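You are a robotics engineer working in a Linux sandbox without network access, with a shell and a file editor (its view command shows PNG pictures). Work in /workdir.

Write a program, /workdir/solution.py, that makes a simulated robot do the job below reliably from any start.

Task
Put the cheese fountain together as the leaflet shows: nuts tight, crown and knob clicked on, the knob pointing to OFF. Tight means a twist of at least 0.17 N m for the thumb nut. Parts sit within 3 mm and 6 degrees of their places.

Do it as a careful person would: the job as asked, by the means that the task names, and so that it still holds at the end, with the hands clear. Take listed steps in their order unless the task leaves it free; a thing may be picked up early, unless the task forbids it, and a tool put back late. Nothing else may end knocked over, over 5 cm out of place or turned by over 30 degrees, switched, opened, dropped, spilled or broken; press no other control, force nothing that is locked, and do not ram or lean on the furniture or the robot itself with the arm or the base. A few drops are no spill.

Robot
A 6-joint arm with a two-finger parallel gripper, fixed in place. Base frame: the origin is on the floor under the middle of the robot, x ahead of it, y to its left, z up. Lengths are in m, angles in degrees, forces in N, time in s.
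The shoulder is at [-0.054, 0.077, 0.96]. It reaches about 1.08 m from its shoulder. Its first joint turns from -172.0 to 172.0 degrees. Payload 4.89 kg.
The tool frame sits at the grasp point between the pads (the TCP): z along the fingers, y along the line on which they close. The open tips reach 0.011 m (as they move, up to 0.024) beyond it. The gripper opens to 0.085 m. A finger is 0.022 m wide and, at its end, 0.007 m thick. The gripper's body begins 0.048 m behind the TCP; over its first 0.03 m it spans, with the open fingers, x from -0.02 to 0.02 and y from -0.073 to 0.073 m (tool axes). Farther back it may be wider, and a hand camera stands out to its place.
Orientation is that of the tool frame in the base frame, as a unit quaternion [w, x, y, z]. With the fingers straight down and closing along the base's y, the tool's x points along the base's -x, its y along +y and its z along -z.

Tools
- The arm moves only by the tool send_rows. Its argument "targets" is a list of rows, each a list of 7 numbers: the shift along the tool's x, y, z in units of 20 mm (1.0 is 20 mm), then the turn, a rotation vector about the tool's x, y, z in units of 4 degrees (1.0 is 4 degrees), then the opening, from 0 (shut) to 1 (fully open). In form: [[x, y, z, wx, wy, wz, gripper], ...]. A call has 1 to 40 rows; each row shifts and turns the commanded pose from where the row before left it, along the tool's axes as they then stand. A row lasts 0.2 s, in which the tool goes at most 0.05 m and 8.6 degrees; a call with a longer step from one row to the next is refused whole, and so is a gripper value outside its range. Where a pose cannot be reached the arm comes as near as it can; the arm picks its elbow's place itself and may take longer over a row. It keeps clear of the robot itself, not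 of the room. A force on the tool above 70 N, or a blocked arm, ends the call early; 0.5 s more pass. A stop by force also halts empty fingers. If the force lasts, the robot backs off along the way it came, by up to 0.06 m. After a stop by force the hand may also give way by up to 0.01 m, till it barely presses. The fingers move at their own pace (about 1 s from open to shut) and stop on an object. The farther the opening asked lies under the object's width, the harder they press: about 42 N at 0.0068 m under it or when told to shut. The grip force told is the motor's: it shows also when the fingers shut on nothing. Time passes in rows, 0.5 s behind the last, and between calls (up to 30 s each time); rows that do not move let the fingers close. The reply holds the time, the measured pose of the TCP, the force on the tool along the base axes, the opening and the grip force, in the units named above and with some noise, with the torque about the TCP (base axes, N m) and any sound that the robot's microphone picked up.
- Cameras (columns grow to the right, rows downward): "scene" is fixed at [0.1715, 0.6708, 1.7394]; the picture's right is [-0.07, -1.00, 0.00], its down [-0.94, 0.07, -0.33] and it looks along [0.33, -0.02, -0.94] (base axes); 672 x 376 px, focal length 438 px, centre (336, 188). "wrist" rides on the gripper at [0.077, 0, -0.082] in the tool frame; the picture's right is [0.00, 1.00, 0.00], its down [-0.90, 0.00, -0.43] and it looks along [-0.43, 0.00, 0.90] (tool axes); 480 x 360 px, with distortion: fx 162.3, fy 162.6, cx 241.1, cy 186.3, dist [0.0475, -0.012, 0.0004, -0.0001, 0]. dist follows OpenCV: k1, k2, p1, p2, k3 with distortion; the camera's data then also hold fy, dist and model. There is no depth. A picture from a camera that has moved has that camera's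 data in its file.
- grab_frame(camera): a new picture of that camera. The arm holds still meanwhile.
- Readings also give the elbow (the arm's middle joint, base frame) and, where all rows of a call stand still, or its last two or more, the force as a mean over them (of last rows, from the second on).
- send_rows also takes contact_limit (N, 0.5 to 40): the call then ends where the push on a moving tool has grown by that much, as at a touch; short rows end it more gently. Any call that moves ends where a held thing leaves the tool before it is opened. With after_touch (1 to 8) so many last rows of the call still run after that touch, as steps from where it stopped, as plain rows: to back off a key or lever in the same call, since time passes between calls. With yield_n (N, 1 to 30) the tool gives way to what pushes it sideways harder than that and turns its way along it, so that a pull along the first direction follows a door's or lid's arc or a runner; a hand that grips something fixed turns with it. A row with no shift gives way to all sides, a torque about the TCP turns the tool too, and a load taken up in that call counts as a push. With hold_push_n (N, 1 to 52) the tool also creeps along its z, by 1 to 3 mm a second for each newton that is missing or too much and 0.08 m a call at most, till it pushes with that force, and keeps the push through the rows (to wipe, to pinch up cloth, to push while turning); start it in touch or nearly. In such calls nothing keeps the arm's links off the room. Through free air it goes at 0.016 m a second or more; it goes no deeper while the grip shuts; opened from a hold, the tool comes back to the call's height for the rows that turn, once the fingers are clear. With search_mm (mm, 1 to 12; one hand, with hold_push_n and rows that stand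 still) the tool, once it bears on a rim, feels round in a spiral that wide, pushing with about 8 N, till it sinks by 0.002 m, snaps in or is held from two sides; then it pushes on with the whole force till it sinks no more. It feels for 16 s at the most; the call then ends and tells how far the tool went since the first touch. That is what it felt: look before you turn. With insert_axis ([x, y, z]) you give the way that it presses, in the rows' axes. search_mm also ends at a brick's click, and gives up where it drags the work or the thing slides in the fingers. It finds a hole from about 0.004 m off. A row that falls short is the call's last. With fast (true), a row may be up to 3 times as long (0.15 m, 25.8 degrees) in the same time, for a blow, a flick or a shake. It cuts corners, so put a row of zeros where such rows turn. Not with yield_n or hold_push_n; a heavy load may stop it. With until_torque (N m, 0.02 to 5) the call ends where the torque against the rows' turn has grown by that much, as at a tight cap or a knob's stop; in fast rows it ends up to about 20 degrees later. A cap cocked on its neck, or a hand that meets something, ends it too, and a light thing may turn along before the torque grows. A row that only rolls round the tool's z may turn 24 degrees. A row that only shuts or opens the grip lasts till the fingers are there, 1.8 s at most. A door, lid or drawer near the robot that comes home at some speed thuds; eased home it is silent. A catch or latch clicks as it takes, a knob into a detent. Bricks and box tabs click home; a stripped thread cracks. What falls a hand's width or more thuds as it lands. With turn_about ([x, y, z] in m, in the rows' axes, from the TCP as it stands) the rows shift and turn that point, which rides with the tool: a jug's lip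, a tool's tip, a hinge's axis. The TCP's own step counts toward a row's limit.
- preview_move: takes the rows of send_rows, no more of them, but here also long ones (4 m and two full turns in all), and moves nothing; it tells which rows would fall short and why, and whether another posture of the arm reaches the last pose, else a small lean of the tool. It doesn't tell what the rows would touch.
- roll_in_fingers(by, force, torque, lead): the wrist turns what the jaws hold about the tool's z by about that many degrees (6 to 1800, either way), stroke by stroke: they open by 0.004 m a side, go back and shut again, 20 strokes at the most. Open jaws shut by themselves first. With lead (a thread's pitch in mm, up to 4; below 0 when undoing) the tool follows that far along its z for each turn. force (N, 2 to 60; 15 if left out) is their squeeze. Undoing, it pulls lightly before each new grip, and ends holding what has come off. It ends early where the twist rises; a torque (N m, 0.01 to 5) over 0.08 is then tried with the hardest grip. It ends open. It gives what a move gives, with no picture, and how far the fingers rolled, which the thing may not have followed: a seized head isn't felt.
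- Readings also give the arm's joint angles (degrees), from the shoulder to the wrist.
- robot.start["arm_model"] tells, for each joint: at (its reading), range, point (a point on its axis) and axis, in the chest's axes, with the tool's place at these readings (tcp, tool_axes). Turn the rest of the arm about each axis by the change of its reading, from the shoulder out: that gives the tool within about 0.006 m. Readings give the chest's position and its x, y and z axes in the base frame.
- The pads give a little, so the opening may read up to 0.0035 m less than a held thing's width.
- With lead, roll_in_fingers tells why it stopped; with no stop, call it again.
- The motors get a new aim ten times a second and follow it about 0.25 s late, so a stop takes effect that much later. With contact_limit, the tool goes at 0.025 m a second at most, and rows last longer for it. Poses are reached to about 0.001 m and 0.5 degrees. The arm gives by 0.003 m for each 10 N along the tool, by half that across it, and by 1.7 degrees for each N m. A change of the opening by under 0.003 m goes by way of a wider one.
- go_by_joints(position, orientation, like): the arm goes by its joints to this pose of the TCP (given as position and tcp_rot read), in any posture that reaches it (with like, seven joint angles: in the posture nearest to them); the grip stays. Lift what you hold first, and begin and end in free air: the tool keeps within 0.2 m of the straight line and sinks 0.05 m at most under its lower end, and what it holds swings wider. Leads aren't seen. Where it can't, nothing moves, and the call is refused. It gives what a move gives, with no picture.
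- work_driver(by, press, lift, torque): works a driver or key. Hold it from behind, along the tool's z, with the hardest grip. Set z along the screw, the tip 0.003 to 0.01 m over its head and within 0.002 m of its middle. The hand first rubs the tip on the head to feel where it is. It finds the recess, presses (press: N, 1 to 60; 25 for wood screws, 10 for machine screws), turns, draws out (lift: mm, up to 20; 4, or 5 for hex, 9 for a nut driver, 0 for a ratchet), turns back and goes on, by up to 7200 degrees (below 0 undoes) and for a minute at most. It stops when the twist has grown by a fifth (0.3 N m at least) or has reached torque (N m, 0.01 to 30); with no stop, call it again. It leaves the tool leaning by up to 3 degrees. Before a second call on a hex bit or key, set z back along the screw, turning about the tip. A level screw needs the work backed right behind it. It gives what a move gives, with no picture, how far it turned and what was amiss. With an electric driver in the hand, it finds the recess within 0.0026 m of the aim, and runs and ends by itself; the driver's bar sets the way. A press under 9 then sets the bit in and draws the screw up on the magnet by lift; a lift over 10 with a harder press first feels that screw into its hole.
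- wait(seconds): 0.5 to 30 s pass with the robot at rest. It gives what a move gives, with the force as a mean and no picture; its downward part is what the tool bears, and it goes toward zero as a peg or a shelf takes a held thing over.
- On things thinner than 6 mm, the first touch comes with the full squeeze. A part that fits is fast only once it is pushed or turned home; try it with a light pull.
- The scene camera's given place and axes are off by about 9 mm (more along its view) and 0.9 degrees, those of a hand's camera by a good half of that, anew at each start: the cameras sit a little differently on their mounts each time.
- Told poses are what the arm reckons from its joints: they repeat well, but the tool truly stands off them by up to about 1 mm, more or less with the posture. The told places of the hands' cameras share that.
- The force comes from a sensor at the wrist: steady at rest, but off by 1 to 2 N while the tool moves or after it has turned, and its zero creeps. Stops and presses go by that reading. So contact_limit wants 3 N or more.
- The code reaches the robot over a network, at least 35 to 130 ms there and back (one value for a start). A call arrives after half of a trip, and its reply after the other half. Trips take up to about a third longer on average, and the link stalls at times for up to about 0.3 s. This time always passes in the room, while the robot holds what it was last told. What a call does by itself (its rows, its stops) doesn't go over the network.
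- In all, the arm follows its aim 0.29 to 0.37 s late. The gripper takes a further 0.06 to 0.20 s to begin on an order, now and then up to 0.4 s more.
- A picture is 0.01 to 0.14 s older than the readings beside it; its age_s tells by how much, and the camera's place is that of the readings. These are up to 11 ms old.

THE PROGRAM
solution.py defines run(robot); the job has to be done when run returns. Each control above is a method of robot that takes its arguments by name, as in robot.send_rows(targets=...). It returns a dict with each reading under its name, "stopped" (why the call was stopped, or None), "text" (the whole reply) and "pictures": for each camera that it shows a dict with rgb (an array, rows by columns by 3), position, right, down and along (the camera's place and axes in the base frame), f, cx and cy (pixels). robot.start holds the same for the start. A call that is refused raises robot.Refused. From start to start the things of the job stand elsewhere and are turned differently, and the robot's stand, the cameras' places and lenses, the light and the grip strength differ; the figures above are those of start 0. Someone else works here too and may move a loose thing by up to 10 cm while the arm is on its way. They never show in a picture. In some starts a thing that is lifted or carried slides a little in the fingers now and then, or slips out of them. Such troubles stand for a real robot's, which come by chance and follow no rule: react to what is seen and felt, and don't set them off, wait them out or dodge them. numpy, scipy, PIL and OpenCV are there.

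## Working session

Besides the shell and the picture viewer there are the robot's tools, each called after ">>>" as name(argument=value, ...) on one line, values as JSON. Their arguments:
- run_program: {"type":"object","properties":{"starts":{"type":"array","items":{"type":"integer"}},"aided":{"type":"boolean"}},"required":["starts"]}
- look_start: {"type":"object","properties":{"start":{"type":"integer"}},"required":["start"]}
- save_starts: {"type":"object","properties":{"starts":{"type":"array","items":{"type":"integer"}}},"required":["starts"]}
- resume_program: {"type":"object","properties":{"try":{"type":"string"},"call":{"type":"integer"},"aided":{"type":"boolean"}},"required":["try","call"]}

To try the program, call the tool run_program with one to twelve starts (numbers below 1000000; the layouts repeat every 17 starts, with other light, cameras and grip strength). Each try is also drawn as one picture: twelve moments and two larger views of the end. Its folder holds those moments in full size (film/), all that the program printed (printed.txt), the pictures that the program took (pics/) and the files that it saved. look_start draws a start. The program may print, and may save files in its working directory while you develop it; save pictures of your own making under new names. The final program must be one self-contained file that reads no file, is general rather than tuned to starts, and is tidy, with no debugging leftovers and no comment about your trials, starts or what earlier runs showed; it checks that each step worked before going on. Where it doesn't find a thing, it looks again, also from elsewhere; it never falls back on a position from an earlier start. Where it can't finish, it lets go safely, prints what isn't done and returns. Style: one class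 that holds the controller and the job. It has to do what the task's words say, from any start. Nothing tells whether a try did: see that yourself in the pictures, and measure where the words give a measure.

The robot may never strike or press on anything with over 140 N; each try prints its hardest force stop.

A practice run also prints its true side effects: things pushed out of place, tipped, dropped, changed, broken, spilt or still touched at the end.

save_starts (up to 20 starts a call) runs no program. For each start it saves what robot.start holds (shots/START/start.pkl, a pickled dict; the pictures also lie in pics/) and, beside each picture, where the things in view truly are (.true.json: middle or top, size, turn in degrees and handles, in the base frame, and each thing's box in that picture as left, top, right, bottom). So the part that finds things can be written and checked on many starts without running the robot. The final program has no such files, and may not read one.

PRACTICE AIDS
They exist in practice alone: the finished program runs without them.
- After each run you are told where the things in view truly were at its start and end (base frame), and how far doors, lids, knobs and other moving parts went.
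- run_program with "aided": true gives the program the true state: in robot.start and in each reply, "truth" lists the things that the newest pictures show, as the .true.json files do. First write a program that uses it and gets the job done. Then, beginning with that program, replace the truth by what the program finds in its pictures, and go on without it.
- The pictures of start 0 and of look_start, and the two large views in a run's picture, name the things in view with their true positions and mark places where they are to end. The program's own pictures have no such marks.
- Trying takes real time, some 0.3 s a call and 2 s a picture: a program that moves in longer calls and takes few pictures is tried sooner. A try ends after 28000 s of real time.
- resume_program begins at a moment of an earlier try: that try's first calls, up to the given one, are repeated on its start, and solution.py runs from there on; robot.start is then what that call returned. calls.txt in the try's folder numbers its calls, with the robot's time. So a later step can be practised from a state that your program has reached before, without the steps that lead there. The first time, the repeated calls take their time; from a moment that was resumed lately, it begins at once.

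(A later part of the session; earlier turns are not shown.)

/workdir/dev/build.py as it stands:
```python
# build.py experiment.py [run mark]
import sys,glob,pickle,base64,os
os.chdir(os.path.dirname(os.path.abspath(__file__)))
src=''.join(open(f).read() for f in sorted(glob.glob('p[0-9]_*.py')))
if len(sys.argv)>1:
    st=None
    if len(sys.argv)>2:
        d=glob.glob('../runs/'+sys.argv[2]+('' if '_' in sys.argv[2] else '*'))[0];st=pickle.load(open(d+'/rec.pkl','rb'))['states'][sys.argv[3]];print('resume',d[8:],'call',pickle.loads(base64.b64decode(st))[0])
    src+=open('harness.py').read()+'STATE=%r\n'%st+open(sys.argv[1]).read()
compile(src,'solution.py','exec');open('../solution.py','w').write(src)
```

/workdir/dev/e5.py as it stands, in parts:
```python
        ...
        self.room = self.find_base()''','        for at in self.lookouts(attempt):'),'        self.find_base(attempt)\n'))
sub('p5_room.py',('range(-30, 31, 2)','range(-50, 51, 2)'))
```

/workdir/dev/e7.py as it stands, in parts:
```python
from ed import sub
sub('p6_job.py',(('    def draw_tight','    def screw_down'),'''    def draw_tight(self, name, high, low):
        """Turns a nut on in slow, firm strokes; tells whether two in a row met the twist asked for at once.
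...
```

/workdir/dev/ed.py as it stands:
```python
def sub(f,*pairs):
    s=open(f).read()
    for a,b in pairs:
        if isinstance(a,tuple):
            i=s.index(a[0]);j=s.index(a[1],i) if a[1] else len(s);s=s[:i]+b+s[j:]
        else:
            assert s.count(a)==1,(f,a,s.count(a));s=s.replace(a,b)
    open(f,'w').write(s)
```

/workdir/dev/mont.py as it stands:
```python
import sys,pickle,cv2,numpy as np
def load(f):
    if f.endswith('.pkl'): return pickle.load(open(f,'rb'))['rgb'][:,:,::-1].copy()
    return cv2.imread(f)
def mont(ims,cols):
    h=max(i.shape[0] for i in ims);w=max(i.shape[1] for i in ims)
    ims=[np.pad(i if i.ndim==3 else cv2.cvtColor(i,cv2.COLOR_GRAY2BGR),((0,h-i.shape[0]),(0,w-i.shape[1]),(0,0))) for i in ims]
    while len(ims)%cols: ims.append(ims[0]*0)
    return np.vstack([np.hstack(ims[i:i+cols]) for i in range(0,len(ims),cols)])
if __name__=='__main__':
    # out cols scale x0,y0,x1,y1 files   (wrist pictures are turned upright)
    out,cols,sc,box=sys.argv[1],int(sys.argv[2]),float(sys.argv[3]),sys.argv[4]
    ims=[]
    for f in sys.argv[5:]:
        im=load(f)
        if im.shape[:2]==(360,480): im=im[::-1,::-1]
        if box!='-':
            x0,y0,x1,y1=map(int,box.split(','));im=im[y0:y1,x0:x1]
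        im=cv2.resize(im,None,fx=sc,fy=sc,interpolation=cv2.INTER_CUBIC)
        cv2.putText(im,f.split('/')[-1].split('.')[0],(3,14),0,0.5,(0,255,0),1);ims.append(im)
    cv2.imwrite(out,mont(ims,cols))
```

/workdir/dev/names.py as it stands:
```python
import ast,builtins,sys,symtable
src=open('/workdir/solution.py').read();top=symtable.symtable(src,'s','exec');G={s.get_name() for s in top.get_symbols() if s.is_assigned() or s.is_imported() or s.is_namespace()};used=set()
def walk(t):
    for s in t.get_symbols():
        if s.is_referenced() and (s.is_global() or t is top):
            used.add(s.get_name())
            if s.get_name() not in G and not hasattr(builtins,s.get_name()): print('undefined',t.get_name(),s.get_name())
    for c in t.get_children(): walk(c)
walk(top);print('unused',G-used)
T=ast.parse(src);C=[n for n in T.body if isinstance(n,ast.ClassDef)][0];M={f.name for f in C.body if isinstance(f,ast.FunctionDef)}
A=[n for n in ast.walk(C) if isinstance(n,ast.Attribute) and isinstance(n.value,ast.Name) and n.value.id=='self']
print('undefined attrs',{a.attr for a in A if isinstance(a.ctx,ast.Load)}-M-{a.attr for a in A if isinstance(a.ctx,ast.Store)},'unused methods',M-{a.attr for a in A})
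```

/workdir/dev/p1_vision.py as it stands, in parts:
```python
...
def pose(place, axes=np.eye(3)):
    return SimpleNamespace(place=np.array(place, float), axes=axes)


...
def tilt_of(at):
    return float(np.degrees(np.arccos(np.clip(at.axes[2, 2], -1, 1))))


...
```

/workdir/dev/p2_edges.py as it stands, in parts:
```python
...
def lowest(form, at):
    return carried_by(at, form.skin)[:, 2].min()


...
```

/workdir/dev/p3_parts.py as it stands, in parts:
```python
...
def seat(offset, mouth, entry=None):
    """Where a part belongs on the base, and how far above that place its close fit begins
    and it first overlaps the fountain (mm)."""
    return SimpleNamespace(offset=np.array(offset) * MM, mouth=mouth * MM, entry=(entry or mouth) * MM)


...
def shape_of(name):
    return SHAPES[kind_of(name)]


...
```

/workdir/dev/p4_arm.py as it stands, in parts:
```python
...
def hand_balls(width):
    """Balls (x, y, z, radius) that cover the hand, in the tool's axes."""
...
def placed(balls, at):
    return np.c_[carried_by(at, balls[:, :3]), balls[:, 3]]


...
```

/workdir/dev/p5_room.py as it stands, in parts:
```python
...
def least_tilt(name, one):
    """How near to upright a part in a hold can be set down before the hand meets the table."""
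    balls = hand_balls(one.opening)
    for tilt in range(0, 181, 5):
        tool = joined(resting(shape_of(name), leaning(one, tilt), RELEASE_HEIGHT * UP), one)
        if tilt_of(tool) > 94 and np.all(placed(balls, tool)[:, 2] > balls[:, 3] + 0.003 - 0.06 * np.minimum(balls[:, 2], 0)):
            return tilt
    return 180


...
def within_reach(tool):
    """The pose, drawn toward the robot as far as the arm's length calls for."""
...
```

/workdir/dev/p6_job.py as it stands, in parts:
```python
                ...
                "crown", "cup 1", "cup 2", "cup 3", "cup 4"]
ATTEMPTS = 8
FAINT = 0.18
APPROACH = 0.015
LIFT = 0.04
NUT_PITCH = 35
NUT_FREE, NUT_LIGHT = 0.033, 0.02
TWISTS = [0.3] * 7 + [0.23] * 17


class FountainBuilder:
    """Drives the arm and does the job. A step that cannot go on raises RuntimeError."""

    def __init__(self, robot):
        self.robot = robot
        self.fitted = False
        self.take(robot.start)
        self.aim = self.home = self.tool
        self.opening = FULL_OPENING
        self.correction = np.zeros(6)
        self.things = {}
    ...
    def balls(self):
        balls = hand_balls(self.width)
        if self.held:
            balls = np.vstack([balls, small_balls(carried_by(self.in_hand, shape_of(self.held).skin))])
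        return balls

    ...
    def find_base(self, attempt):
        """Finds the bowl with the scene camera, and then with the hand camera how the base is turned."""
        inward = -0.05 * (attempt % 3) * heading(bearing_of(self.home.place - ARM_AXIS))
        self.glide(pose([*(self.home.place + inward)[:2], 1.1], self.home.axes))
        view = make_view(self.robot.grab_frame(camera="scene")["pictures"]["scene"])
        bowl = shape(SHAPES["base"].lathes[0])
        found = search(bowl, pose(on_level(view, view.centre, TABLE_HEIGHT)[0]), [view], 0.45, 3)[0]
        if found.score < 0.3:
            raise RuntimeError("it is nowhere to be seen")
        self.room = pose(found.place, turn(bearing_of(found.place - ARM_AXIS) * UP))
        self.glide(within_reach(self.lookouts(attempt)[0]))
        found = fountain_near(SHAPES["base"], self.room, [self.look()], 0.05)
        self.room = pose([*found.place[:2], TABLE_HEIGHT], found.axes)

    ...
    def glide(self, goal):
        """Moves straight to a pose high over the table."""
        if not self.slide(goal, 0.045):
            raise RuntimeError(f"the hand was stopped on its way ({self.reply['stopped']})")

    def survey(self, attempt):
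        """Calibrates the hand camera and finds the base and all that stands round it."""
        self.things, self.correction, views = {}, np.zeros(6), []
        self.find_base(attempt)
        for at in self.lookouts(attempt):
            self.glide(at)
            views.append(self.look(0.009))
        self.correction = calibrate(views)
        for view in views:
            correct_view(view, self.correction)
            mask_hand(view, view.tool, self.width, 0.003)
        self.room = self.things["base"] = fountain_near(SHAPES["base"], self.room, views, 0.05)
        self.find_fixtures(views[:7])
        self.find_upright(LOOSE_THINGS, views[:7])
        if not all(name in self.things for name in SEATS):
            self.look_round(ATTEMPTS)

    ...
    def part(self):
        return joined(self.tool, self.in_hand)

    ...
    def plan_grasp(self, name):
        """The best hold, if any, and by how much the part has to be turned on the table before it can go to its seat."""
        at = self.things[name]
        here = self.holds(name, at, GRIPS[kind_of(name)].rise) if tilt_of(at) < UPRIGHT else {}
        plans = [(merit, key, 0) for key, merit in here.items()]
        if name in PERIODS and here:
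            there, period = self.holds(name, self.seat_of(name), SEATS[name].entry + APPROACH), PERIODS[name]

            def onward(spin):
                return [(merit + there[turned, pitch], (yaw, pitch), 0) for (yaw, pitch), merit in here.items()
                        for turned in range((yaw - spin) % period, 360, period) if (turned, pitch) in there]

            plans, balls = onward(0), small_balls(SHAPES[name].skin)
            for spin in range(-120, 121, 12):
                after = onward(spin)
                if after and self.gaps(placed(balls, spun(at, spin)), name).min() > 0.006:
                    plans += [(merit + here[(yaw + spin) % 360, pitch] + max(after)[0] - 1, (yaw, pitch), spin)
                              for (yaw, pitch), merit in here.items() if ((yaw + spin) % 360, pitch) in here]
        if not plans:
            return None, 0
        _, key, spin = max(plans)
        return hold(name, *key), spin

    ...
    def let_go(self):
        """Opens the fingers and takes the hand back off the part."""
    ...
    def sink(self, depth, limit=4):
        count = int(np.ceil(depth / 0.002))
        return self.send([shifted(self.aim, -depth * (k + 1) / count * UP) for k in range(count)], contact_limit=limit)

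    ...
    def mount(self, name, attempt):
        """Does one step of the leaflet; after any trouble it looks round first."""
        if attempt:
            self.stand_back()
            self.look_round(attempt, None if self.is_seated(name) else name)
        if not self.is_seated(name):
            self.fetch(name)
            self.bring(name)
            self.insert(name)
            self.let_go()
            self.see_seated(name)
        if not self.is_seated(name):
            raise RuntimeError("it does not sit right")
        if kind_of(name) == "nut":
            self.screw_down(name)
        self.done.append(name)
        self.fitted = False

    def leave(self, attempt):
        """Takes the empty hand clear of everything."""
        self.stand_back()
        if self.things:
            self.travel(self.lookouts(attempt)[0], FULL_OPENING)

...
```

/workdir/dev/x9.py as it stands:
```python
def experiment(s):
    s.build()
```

```bash
cd /workdir/dev; python3 - <<'EOF'
from ed import sub
sub('p5_room.py',('''        if tilt_of(tool) > 94 and np.all(placed(balls, tool)[:, 2] > balls[:, 3] + 0.003 - 0.06 * np.minimum(balls[:, 2], 0)):
''','''        if tilt_of(tool) > 94 and np.all(placed(balls, tool)[:, 2] > least_heights):
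'''),('''    balls = hand_balls(one.opening)
    for tilt in range(0, 181, 5):''','''    balls = hand_balls(one.opening)
    least_heights = balls[:, 3] + 0.003 - 0.06 * np.minimum(balls[:, 2], 0)
    for tilt in range(0, 181, 5):'''))
sub('p6_job.py',("and by how much the part has to be turned on the table before it can go to its seat.","and by how much the part must be turned on the table before it suits its seat."),
('''        """Takes the empty hand clear of everything."""
''','''        """Takes the hand clear of everything; a part that cannot be put back is lowered until it rests."""
        if self.held and attempt:
            self.sink(lowest(shape_of(self.held), self.part()) - self.room.place[2] + 0.005)
            self.let_go()
'''),
('''        self.find_base(attempt)
''','''        if attempt:
            self.glide(within_reach(pose([*self.aim.place[:2], SAFE_HEIGHT], self.aim.axes)))
        self.find_base(attempt)
'''),("(self.home.place + inward)[:2], 1.1]","(self.home.place + inward)[:2], SAFE_HEIGHT]"),
(('ATTEMPTS = 8\n','\n\nclass FountainBuilder'),'''ATTEMPTS = 8
FAINT = 0.18  # the least match at which the fountain counts as seen
SAFE_HEIGHT = 1.1
APPROACH = 0.015  # how high a part hovers before it enters its seat
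LIFT = 0.04
NUT_PITCH = 35
NUT_FREE, NUT_LIGHT = 0.033, 0.02  # openings that clear a nut and that hold it lightly
TWISTS = [0.3] * 7 + [0.23] * 17  # N m, stroke by stroke; a weak grip slips below the first value
'''))
EOF
python3 build.py; python3 names.py; awk 'length>120{print FILENAME": "FNR": "$0}' p[0-9]_*.py
```

```text
unused {'run'}
undefined attrs set() unused methods {'__init__', 'build'}
```

>>> run_program(starts=[103,106,107,111,113,117])

```text
start 103: the program ran to its end; ended at 1034 s after 413 calls; force stops 0; side effects: none; picture: runs/028_start103/film.png
truly, at the start (base frame, m): fountain base middle [0.465, 0.67, 0.789], turned -45.0 degrees; auger middle [0.676, 0.517, 0.839], turned -76.0 degrees; fountain tower middle [0.747, 0.656, 0.824], turned 21.0 degrees; large fountain tier middle [0.361, 0.852, 0.758], turned -133.0 degrees; medium fountain tier middle [0.199, 0.75, 0.756], turned -63.0 degrees; small fountain tier middle [0.275, 0.631, 0.755], turned -50.0 degrees; auger bearing middle [0.607, 0.434, 0.757], turned 99.0 degrees; thumb nut middle [0.513, 0.396, 0.751], turned -112.0 degrees; thumb nut middle [0.383, 0.481, 0.751], turned -3.0 degrees; fountain crown middle [0.544, 0.508, 0.753], turned -41.0 degrees; heat knob middle [0.339, 0.562, 0.749], turned -136.0 degrees; hot dip cup middle [0.6, 0.31, 0.774], turned 5.0 degrees
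truly, at the end (base frame, m): fountain base middle [0.463, 0.67, 0.789], turned -43.0 degrees; fountain tower middle [0.48, 0.687, 0.894], turned -42.0 degrees; large fountain tier middle [0.48, 0.687, 0.868], turned -98.0 degrees; medium fountain tier middle [0.48, 0.687, 0.909], turned -86.0 degrees; small fountain tier middle [0.479, 0.687, 0.944], turned -57.0 degrees; auger bearing middle [0.479, 0.687, 0.99], turned 127.0 degrees; fountain crown middle [0.48, 0.687, 0.981], turned -29.0 degrees; heat knob middle [0.39, 0.59, 0.789], turned -43.0 degrees; auger rest middle [0.676, 0.517, 0.754], turned -76.0 degrees
truly, parts that move: mini oven timer dial turns from 0 (shut) to 270 (open) degrees: 0 at the start, 0 to 0 on the way, 0 at the end; mini oven temperature dial turns from 0 (shut) to 270 (open) degrees: 0 at the start, 0 to 0 on the way, 0 at the end
The fountain is together.

start 106: the program ran to its end; ended at 1017 s after 435 calls; force stops 0; side effects: none; picture: runs/028_start106/film.png
truly, at the start (base frame, m): fountain base middle [0.465, 0.741, 0.789], turned -45.0 degrees; auger middle [0.557, 0.481, 0.839], turned -84.0 degrees; fountain tower middle [0.731, 0.685, 0.824], turned -51.0 degrees; large fountain tier middle [0.383, 0.944, 0.758], turned -52.0 degrees; medium fountain tier middle [0.228, 0.828, 0.756], turned -36.0 degrees; small fountain tier middle [0.28, 0.711, 0.755], turned -45.0 degrees; auger bearing middle [0.384, 0.577, 0.757], turned -98.0 degrees; thumb nut middle [0.257, 0.632, 0.751], turned -136.0 degrees; thumb nut middle [0.415, 0.513, 0.751], turned -67.0 degrees; fountain crown middle [0.637, 0.632, 0.753], turned -99.0 degrees; heat knob middle [0.325, 0.608, 0.749],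 turned -28.0 degrees; auger rest middle [0.557, 0.481, 0.754], turned -84.0 degrees; hot dip cup middle [0.599, 0.381, 0.774], turned 5.0 degrees
truly, at the end (base frame, m): fountain base middle [0.464, 0.741, 0.789], turned -44.0 degrees; fountain tower middle [0.482, 0.759, 0.894], turned -44.0 degrees; large fountain tier middle [0.482, 0.759, 0.868], turned -13.0 degrees; medium fountain tier middle [0.481, 0.759, 0.909], turned -51.0 degrees; small fountain tier middle [0.481, 0.759, 0.944], turned -41.0 degrees; auger bearing middle [0.482, 0.759, 0.99], turned -111.0 degrees; fountain crown middle [0.482, 0.759, 0.981], turned -83.0 degrees; heat knob middle [0.389, 0.664, 0.789], turned -44.0 degrees; auger rest middle [0.557, 0.481, 0.754], turned -84.0 degrees
truly, parts that move: mini oven timer dial turns from 0 (shut) to 270 (open) degrees: 0 at the start, 0 to 0 on the way, 0 at the end; mini oven temperature dial turns from 0 (shut) to 270 (open) degrees: 0 at the start, 0 to 0 on the way, 0 at the end
The fountain is together.

start 107: the program ran to its end; ended at 977 s after 398 calls; force stops 0; side effects: none; picture: runs/028_start107/film.png
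truly, at the start (base frame, m): fountain base middle [0.43, 0.64, 0.789], turned -44.0 degrees; auger middle [0.641, 0.481, 0.839], turned -46.0 degrees; fountain tower middle [0.775, 0.631, 0.824], turned 70.0 degrees; large fountain tier middle [0.331, 0.835, 0.758], turned -45.0 degrees; medium fountain tier middle [0.135, 0.677, 0.756], turned 43.0 degrees; small fountain tier middle [0.245, 0.605, 0.755], turned -45.0 degrees; auger bearing middle [0.558, 0.411, 0.757], turned 126.0 degrees; thumb nut middle [0.364, 0.444, 0.751], turned -11.0 degrees; thumb nut middle [0.611, 0.578, 0.751], turned 146.0 degrees; fountain crown middle [0.522, 0.502, 0.753], turned -27.0 degrees; heat knob middle [0.472, 0.3, 0.749], turned -40.0 degrees; hot dip cup middle [0.564, 0.274, 0.774], turned 5.0 degrees; mild dip cup middle [0.63, 0.332, 0.774], turned 105.0 degrees; tasting spoon middle [0.668, 0.201, 0.793], turned -45.0 degrees; tasting spoon middle [0.695, 0.175, 0.793], turned -45.0 degrees; tasting spoon middle [0.722, 0.148, 0.793], turned -45.0 degrees
truly, at the end (base frame, m): fountain base middle [0.428, 0.641, 0.789], turned -45.0 degrees; fountain tower middle [0.446, 0.659, 0.894], turned 135.0 degrees; large fountain tier middle [0.446, 0.66, 0.868], turned -18.0 degrees; medium fountain tier middle [0.445, 0.659, 0.909], turned 21.0 degrees; small fountain tier middle [0.446, 0.659, 0.944], turned -23.0 degrees; auger bearing middle [0.446, 0.66, 0.99], turned 162.0 degrees; thumb nut middle [0.406, 0.698, 0.824], turned 45.0 degrees; fountain crown middle [0.446, 0.659, 0.981], turned -18.0 degrees; heat knob middle [0.353, 0.564, 0.789], turned -45.0 degrees; fountain leaflet middle [0.557, 0.874, 0.873], turned -45.0 degrees; auger rest middle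 [0.641, 0.481, 0.754], turned -46.0 degrees
truly, parts that move: mini oven timer dial turns from 0 (shut) to 270 (open) degrees: 0 at the start, 0 to 0 on the way, 0 at the end
small tier: it slipped out of the fingers
The fountain is together.

start 111: the program ran to its end; ended at 920 s after 389 calls; force stops 0; side effects: none; picture: runs/028_start111/film.png
truly, at the start (base frame, m): fountain base middle [0.465, 0.67, 0.789], turned -45.0 degrees; auger middle [0.664, 0.483, 0.839], turned -48.0 degrees; fountain tower middle [0.694, 0.619, 0.824], turned -79.0 degrees; large fountain tier middle [0.378, 0.887, 0.758], turned -55.0 degrees; medium fountain tier middle [0.221, 0.759, 0.756], turned -52.0 degrees; small fountain tier middle [0.267, 0.631, 0.755], turned -44.0 degrees; auger bearing middle [0.539, 0.363, 0.757], turned 5.0 degrees; thumb nut middle [0.296, 0.549, 0.751], turned -93.0 degrees; thumb nut middle [0.395, 0.475, 0.751], turned 22.0 degrees; fountain crown middle [0.578, 0.559, 0.753], turned -43.0 degrees; heat knob middle [0.536, 0.489, 0.749], turned -100.0 degrees; tasting spoon middle [0.73, 0.21, 0.793], turned -45.0 degrees; tasting spoon middle [0.757, 0.183, 0.793], turned -45.0 degrees; tasting spoon middle [0.704, 0.237, 0.793], turned -45.0 degrees; tasting spoon middle [0.784, 0.157, 0.793], turned -45.0 degrees; spoon rest middle [0.742, 0.198, 0.752], turned -45.0 degrees
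truly, at the end (base frame, m): fountain base middle [0.463, 0.672, 0.789], turned -45.0 degrees; fountain tower middle [0.479, 0.69, 0.894], turned -45.0 degrees; large fountain tier middle [0.48, 0.69, 0.869], turned -22.0 degrees; medium fountain tier middle [0.479, 0.69, 0.908], turned -73.0 degrees; small fountain tier middle [0.479, 0.69, 0.944], turned -58.0 degrees; auger bearing middle [0.48, 0.69, 0.99], turned 33.0 degrees; fountain crown middle [0.479, 0.69, 0.981], turned -57.0 degrees; heat knob middle [0.387, 0.596, 0.789], turned -46.0 degrees; auger rest middle [0.664, 0.483, 0.754], turned -48.0 degrees
The fountain is together.

start 113: the program ran to its end; ended at 1069 s after 431 calls; force stops 0; side effects: none; picture: runs/028_start113/film.png
truly, at the start (base frame, m): fountain base middle [0.536, 0.67, 0.789], turned -45.0 degrees; auger middle [0.65, 0.524, 0.839], turned -54.0 degrees; fountain tower middle [0.802, 0.622, 0.824], turned -169.0 degrees; large fountain tier middle [0.415, 0.869, 0.758], turned -150.0 degrees; medium fountain tier middle [0.238, 0.711, 0.756], turned -101.0 degrees; small fountain tier middle [0.351, 0.641, 0.755], turned -45.0 degrees; auger bearing middle [0.71, 0.482, 0.757], turned -30.0 degrees; thumb nut middle [0.409, 0.496, 0.751], turned 76.0 degrees; thumb nut middle [0.395, 0.563, 0.751], turned -155.0 degrees; fountain crown middle [0.587, 0.451, 0.753], turned -154.0 degrees; heat knob middle [0.54, 0.392, 0.749], turned 129.0 degrees; tasting spoon middle [0.774, 0.237, 0.793], turned -45.0 degrees; tasting spoon middle [0.801, 0.21, 0.793], turned -45.0 degrees; tasting spoon middle [0.828, 0.183, 0.793], turned -45.0 degrees; hot dip cup middle [0.67, 0.31, 0.774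], turned 5.0 degrees; tasting spoon middle [0.855, 0.156, 0.793], turned -45.0 degrees
truly, at the end (base frame, m): fountain base middle [0.534, 0.67, 0.789], turned -45.0 degrees; fountain tower middle [0.551, 0.688, 0.894], turned 135.0 degrees; large fountain tier middle [0.551, 0.688, 0.869], turned -147.0 degrees; medium fountain tier middle [0.551, 0.688, 0.909], turned -121.0 degrees; small fountain tier middle [0.551, 0.687, 0.944], turned -47.0 degrees; auger bearing middle [0.552, 0.687, 0.99], turned -28.0 degrees; fountain crown middle [0.551, 0.688, 0.981], turned -139.0 degrees; heat knob middle [0.459, 0.594, 0.789], turned -45.0 degrees; auger rest middle [0.65, 0.524, 0.754], turned -54.0 degrees
truly, parts that move: mini oven timer dial turns from 0 (shut) to 270 (open) degrees: 0 at the start, 0 to 0 on the way, 0 at the end
The fountain is together.

start 117: the program ran to its end; ended at 939 s after 390 calls; force stops 0; side effects: none; picture: runs/028_start117/film.png
truly, at the start (base frame, m): fountain base middle [0.465, 0.67, 0.789], turned -45.0 degrees; auger middle [0.562, 0.527, 0.839], turned -42.0 degrees; fountain tower middle [0.708, 0.575, 0.824], turned -49.0 degrees; large fountain tier middle [0.363, 0.866, 0.758], turned -55.0 degrees; medium fountain tier middle [0.206, 0.757, 0.756], turned 50.0 degrees; small fountain tier middle [0.277, 0.607, 0.755], turned -48.0 degrees; auger bearing middle [0.734, 0.681, 0.757], turned -175.0 degrees; thumb nut middle [0.381, 0.484, 0.751], turned -131.0 degrees; thumb nut middle [0.485, 0.407, 0.751], turned -160.0 degrees; fountain crown middle [0.608, 0.43, 0.753], turned -140.0 degrees; heat knob middle [0.522, 0.47, 0.749], turned -64.0 degrees; hot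 dip cup middle [0.6, 0.31, 0.774], turned 5.0 degrees; tasting spoon middle [0.704, 0.237, 0.793], turned -45.0 degrees; mild dip cup middle [0.665, 0.367, 0.774], turned 105.0 degrees; tasting spoon middle [0.731, 0.21, 0.793], turned -45.0 degrees; tasting spoon middle [0.757, 0.183, 0.793], turned -45.0 degrees
truly, at the end (base frame, m): fountain base middle [0.464, 0.67, 0.789], turned -44.0 degrees; fountain tower middle [0.48, 0.688, 0.894], turned -45.0 degrees; large fountain tier middle [0.48, 0.688, 0.869], turned -27.0 degrees; medium fountain tier middle [0.48, 0.688, 0.909], turned 30.0 degrees; small fountain tier middle [0.48, 0.688, 0.944], turned -57.0 degrees; auger bearing middle [0.481, 0.688, 0.99], turned -172.0 degrees; fountain crown middle [0.48, 0.688, 0.981], turned -107.0 degrees; heat knob middle [0.389, 0.593, 0.789], turned -43.0 degrees; auger rest middle [0.562, 0.527, 0.754], turned -42.0 degrees
truly, parts that move: mini oven timer dial turns from 0 (shut) to 270 (open) degrees: 0 at the start, 0 to 0 on the way, 0 at the end; mini oven temperature dial turns from 0 (shut) to 270 (open) degrees: 0 at the start, 0 to 0 on the way, 0 at the end
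The fountain is together.
```

View /workdir/runs/028_start107/film.png

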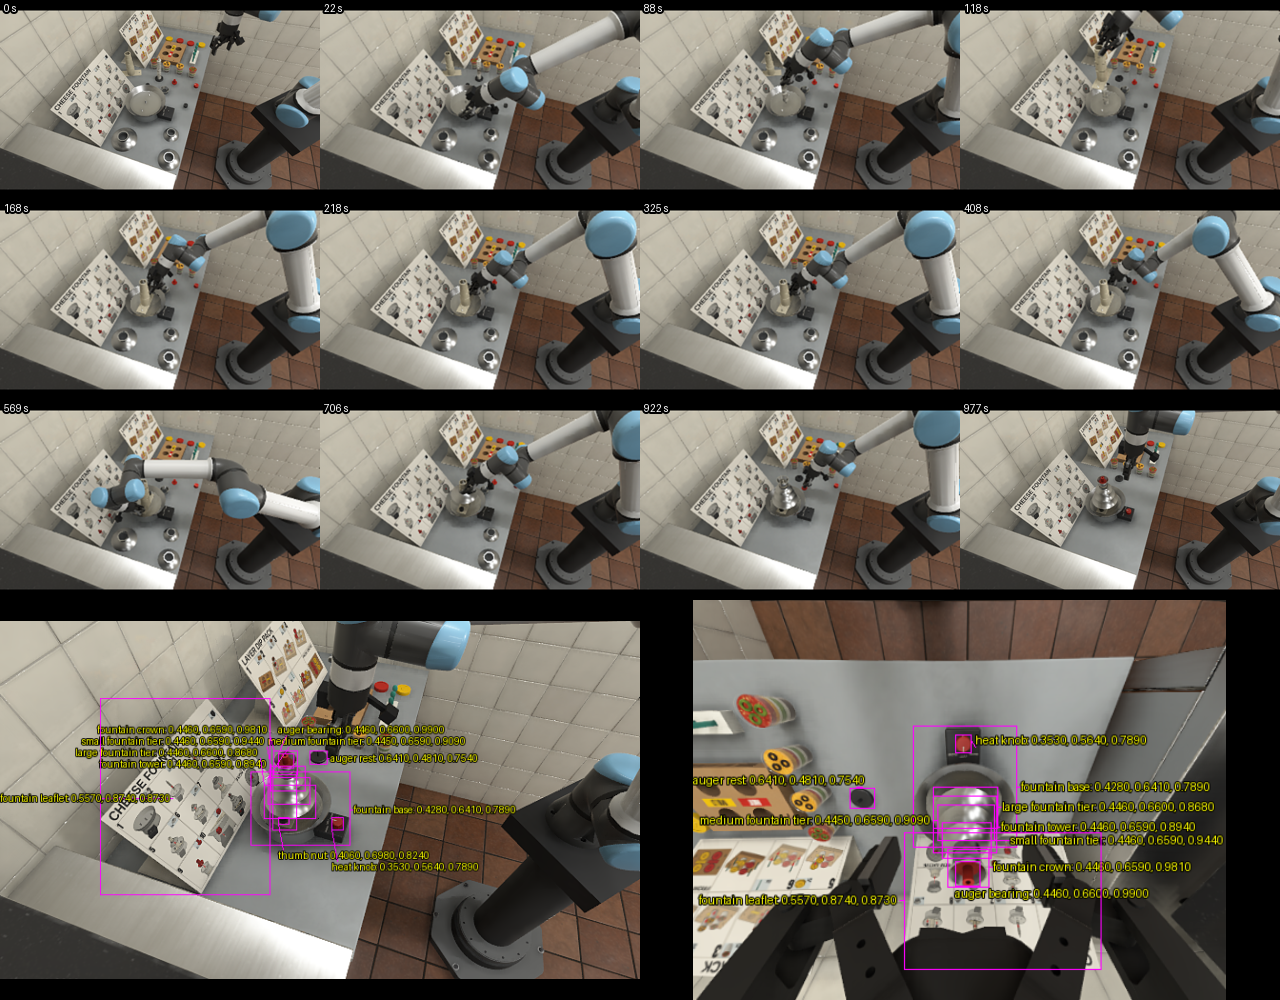

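```bash
cd /workdir/runs/028_start107; ls film; ls pics | wc -l; ls pics | tail -3; grep -n 'until_torque' calls.txt | tail -3 | cut -c1-300; tail -3 calls.txt | cut -c1-200; cat printed.txt
```

```text
00_0s.png
01_22s.png
02_88s.png
03_118s.png
04_168s.png
05_218s.png
06_325s.png
07_408s.png
08_569s.png
09_706s.png
10_922s.png
11_977s.png
224
438_wrist.png
443_wrist.json
443_wrist.png
396 971.4 s send_rows
397 974.5 s send_rows
398 976.8 s send_rows
small tier: it slipped out of the fingers
The fountain is together.
```

>>> run_program(starts=[204,206,207,210,211,212])

```text
start 204: the program ran to its end; ended at 1024 s after 418 calls; force stops 0; side effects: none; picture: runs/029_start204/film.png
truly, at the start (base frame, m): fountain base middle [0.465, 0.741, 0.789], turned -45.0 degrees; auger middle [0.667, 0.576, 0.839], turned -48.0 degrees; fountain tower middle [0.698, 0.658, 0.824], turned -42.0 degrees; large fountain tier middle [0.387, 0.94, 0.758], turned -45.0 degrees; medium fountain tier middle [0.265, 0.866, 0.756], turned -44.0 degrees; small fountain tier middle [0.279, 0.708, 0.755], turned -46.0 degrees; auger bearing middle [0.584, 0.477, 0.757], turned 8.0 degrees; thumb nut middle [0.494, 0.497, 0.751], turned 20.0 degrees; thumb nut middle [0.494, 0.563, 0.751], turned 146.0 degrees; fountain crown middle [0.583, 0.628, 0.753], turned -60.0 degrees; heat knob middle [0.383, 0.575, 0.749], turned -103.0 degrees; mini oven timer dial middle [-0.025, 1.005, 1.03], turned to 0.0 degrees (shut 0.0, open 270.0)
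truly, at the end (base frame, m): fountain base middle [0.465, 0.74, 0.789], turned -44.0 degrees; fountain tower middle [0.482, 0.759, 0.894], turned -44.0 degrees; large fountain tier middle [0.482, 0.759, 0.868], turned -11.0 degrees; medium fountain tier middle [0.482, 0.759, 0.909], turned -52.0 degrees; small fountain tier middle [0.482, 0.759, 0.944], turned -53.0 degrees; auger bearing middle [0.482, 0.759, 0.99], turned 1.0 degrees; fountain crown middle [0.482, 0.759, 0.981], turned -68.0 degrees; heat knob middle [0.39, 0.662, 0.789], turned -43.0 degrees; auger rest middle [0.667, 0.576, 0.754], turned -48.0 degrees
truly, parts that move: mini oven timer dial turns from 0 (shut) to 270 (open) degrees: 0 at the start, 0 to 0 on the way, 0 at the end
The fountain is together.

start 206: the program ran to its end; ended at 1090 s after 471 calls; force stops 0; side effects: none; picture: runs/029_start206/film.png
truly, at the start (base frame, m): fountain base middle [0.471, 0.757, 0.789], turned -43.0 degrees; auger middle [0.636, 0.573, 0.839], turned -40.0 degrees; fountain tower middle [0.752, 0.69, 0.824], turned -145.0 degrees; large fountain tier middle [0.365, 0.956, 0.758], turned -39.0 degrees; medium fountain tier middle [0.211, 0.817, 0.756], turned -50.0 degrees; small fountain tier middle [0.28, 0.711, 0.755], turned -45.0 degrees; auger bearing middle [0.561, 0.538, 0.757], turned 129.0 degrees; thumb nut middle [0.613, 0.483, 0.751], turned 42.0 degrees; thumb nut middle [0.505, 0.505, 0.751], turned 162.0 degrees; fountain crown middle [0.588, 0.634, 0.753], turned 134.0 degrees; heat knob middle [0.442, 0.494, 0.749], turned -14.0 degrees
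truly, at the end (base frame, m): fountain base middle [0.47, 0.756, 0.789], turned -42.0 degrees; fountain tower middle [0.486, 0.774, 0.894], turned 138.0 degrees; large fountain tier middle [0.486, 0.774, 0.868], turned -44.0 degrees; medium fountain tier middle [0.486, 0.774, 0.908], turned -68.0 degrees; small fountain tier middle [0.486, 0.775, 0.944], turned -57.0 degrees; auger bearing middle [0.487, 0.774, 0.99], turned 141.0 degrees; fountain crown middle [0.486, 0.774, 0.981], turned 135.0 degrees; heat knob middle [0.399, 0.676, 0.789], turned -41.0 degrees; auger rest middle [0.636, 0.573, 0.754], turned -40.0 degrees
truly, parts that move: mini oven timer dial turns from 0 (shut) to 270 (open) degrees: 0 at the start, 0 to 0 on the way, 0 at the end
large tier: it is not where it was
The fountain is together.

start 207: the program ran to its end; ended at 1017 s after 431 calls; force stops 0; side effects: none; picture: runs/029_start207/film.png
truly, at the start (base frame, m): fountain base middle [0.465, 0.741, 0.789], turned -45.0 degrees; auger middle [0.648, 0.67, 0.839], turned -71.0 degrees; fountain tower middle [0.784, 0.756, 0.824], turned -145.0 degrees; large fountain tier middle [0.369, 0.939, 0.758], turned -45.0 degrees; medium fountain tier middle [0.224, 0.852, 0.756], turned -66.0 degrees; small fountain tier middle [0.285, 0.701, 0.755], turned -46.0 degrees; auger bearing middle [0.476, 0.523, 0.757], turned 81.0 degrees; thumb nut middle [0.622, 0.498, 0.751], turned 57.0 degrees; thumb nut middle [0.335, 0.582, 0.751], turned -83.0 degrees; fountain crown middle [0.59, 0.6, 0.753], turned -48.0 degrees; heat knob middle [0.556, 0.489, 0.749], turned 14.0 degrees; tasting spoon middle [0.704, 0.308, 0.793], turned -45.0 degrees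; tasting spoon middle [0.731, 0.281, 0.793], turned -45.0 degrees; tasting spoon middle [0.757, 0.254, 0.793], turned -45.0 degrees; tasting spoon middle [0.784, 0.227, 0.793], turned -45.0 degrees; hot dip cup middle [0.6, 0.38, 0.774], turned 5.0 degrees
truly, at the end (base frame, m): fountain base middle [0.465, 0.74, 0.789], turned -43.0 degrees; fountain tower middle [0.483, 0.757, 0.894], turned 137.0 degrees; large fountain tier middle [0.483, 0.758, 0.868], turned -17.0 degrees; medium fountain tier middle [0.483, 0.757, 0.909], turned -85.0 degrees; small fountain tier middle [0.483, 0.757, 0.944], turned -53.0 degrees; auger bearing middle [0.483, 0.758, 0.99], turned 84.0 degrees; fountain crown middle [0.483, 0.757, 0.981], turned -38.0 degrees; heat knob middle [0.391, 0.662, 0.789], turned -43.0 degrees; auger rest middle [0.648, 0.67, 0.754], turned -71.0 degrees; fountain leaflet middle [0.608, 0.959, 0.873], turned -46.0 degrees
truly, parts that move: mini oven timer dial turns from 0 (shut) to 270 (open) degrees: 0 at the start, 0 to 0 on the way, 0 at the end
The fountain is together.

start 210: the program ran to its end; ended at 1035 s after 449 calls; force stops 0; side effects: none; picture: runs/029_start210/film.png
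truly, at the start (base frame, m): fountain base middle [0.47, 0.75, 0.789], turned -45.0 degrees; auger middle [0.668, 0.566, 0.839], turned -36.0 degrees; fountain tower middle [0.711, 0.685, 0.824], turned -79.0 degrees; large fountain tier middle [0.364, 0.972, 0.758], turned 74.0 degrees; medium fountain tier middle [0.196, 0.793, 0.756], turned 138.0 degrees; small fountain tier middle [0.275, 0.7, 0.755], turned -42.0 degrees; auger bearing middle [0.491, 0.542, 0.757], turned 122.0 degrees; thumb nut middle [0.29, 0.872, 0.751], turned 133.0 degrees; thumb nut middle [0.413, 0.521, 0.751], turned -176.0 degrees; fountain crown middle [0.539, 0.598, 0.753], turned -46.0 degrees; heat knob middle [0.588, 0.482, 0.749], turned -173.0 degrees; tasting spoon middle [0.704, 0.308, 0.793], turned -45.0 degrees; hot dip cup middle [0.6, 0.38, 0.774], turned 5.0 degrees; tasting spoon middle [0.731, 0.281, 0.793], turned -45.0 degrees; tasting spoon middle [0.757, 0.254, 0.793], turned -45.0 degrees; tasting spoon middle [0.784, 0.227, 0.793], turned -45.0 degrees
truly, at the end (base frame, m): fountain base middle [0.469, 0.751, 0.789], turned -44.0 degrees; fountain tower middle [0.486, 0.769, 0.894], turned -44.0 degrees; large fountain tier middle [0.486, 0.769, 0.869], turned 60.0 degrees; medium fountain tier middle [0.486, 0.769, 0.909], turned 121.0 degrees; small fountain tier middle [0.486, 0.769, 0.944], turned -50.0 degrees; auger bearing middle [0.486, 0.769, 0.99], turned 132.0 degrees; fountain crown middle [0.486, 0.769, 0.981], turned -42.0 degrees; heat knob middle [0.394, 0.673, 0.789], turned -44.0 degrees; auger rest middle [0.668, 0.566, 0.754], turned -36.0 degrees
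large tier: it is not where it was
The fountain is together.

start 211: the program ran to its end; ended at 1035 s after 444 calls; force stops 0; side effects: none; picture: runs/029_start211/film.png
truly, at the start (base frame, m): fountain base middle [0.465, 0.741, 0.789], turned -45.0 degrees; auger middle [0.681, 0.573, 0.839], turned -39.0 degrees; fountain tower middle [0.769, 0.694, 0.824], turned 69.0 degrees; large fountain tier middle [0.359, 0.948, 0.758], turned 59.0 degrees; medium fountain tier middle [0.217, 0.818, 0.756], turned -50.0 degrees; small fountain tier middle [0.276, 0.714, 0.755], turned -45.0 degrees; auger bearing middle [0.448, 0.506, 0.757], turned 3.0 degrees; thumb nut middle [0.603, 0.655, 0.751], turned -79.0 degrees; thumb nut middle [0.6, 0.539, 0.751], turned 69.0 degrees; fountain crown middle [0.536, 0.566, 0.753], turned 137.0 degrees; heat knob middle [0.381, 0.568, 0.749], turned -125.0 degrees
truly, at the end (base frame, m): fountain base middle [0.464, 0.741, 0.789], turned -45.0 degrees; fountain tower middle [0.48, 0.759, 0.894], turned 135.0 degrees; large fountain tier middle [0.48, 0.759, 0.869], turned 92.0 degrees; medium fountain tier middle [0.48, 0.758, 0.909], turned -62.0 degrees; small fountain tier middle [0.48, 0.759, 0.944], turned -42.0 degrees; auger bearing middle [0.481, 0.759, 0.99], turned 6.0 degrees; thumb nut middle [0.521, 0.719, 0.824], turned -98.0 degrees; fountain crown middle [0.48, 0.759, 0.981], turned 152.0 degrees; heat knob middle [0.388, 0.664, 0.789], turned -46.0 degrees; fountain leaflet middle [0.629, 0.959, 0.873], turned -44.0 degrees
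The fountain is together.

start 212: the program ran to its end; ended at 963 s after 431 calls; force stops 0; side effects: none; picture: runs/029_start212/film.png
truly, at the start (base frame, m): fountain base middle [0.571, 0.705, 0.789], turned -45.0 degrees; auger middle [0.726, 0.521, 0.839], turned -45.0 degrees; fountain tower middle [0.843, 0.648, 0.824], turned -119.0 degrees; large fountain tier middle [0.487, 0.904, 0.758], turned -142.0 degrees; medium fountain tier middle [0.317, 0.811, 0.756], turned 65.0 degrees; small fountain tier middle [0.388, 0.663, 0.755], turned -38.0 degrees; auger bearing middle [0.541, 0.48, 0.757], turned 173.0 degrees; thumb nut middle [0.431, 0.598, 0.751], turned -139.0 degrees; thumb nut middle [0.466, 0.533, 0.751], turned 62.0 degrees; fountain crown middle [0.702, 0.603, 0.753], turned -47.0 degrees; heat knob middle [0.607, 0.468, 0.749], turned -137.0 degrees; hot dip cup middle [0.706, 0.345, 0.774], turned 5.0 degrees
truly, at the end (base frame, m): fountain base middle [0.57, 0.704, 0.789], turned -44.0 degrees; fountain tower middle [0.588, 0.723, 0.894], turned -44.0 degrees; large fountain tier middle [0.588, 0.723, 0.869], turned -114.0 degrees; medium fountain tier middle [0.588, 0.723, 0.908], turned 45.0 degrees; small fountain tier middle [0.588, 0.723, 0.944], turned -51.0 degrees; auger bearing middle [0.588, 0.723, 0.99], turned 167.0 degrees; fountain crown middle [0.588, 0.723, 0.981], turned -67.0 degrees; heat knob middle [0.496, 0.627, 0.789], turned -42.0 degrees; auger rest middle [0.726, 0.521, 0.754], turned -45.0 degrees
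The fountain is together.
```

```bash
cd /workdir/dev; cp ../solution.py final_v1.py; cat > ends.py <<'EOF'
import sys,glob,cv2,numpy as np
from mont import mont
ims=[]
for d in sorted(sum([glob.glob('../runs/%s_*'%a) for a in sys.argv[1:]],[])):
    im=cv2.imread(sorted(glob.glob(d+'/film/*'))[-1]);im=cv2.resize(im,(400,224),interpolation=cv2.INTER_AREA)
    cv2.putText(im,d.split('start')[1],(3,16),0,0.6,(0,255,0),2);ims.append(im)
cv2.imwrite('/tmp/ends.png',mont(ims,4 if len(ims)>6 else 3))
EOF
python3 ends.py 028 029; python3 build.py x9.py
```

```text
(no output)
```

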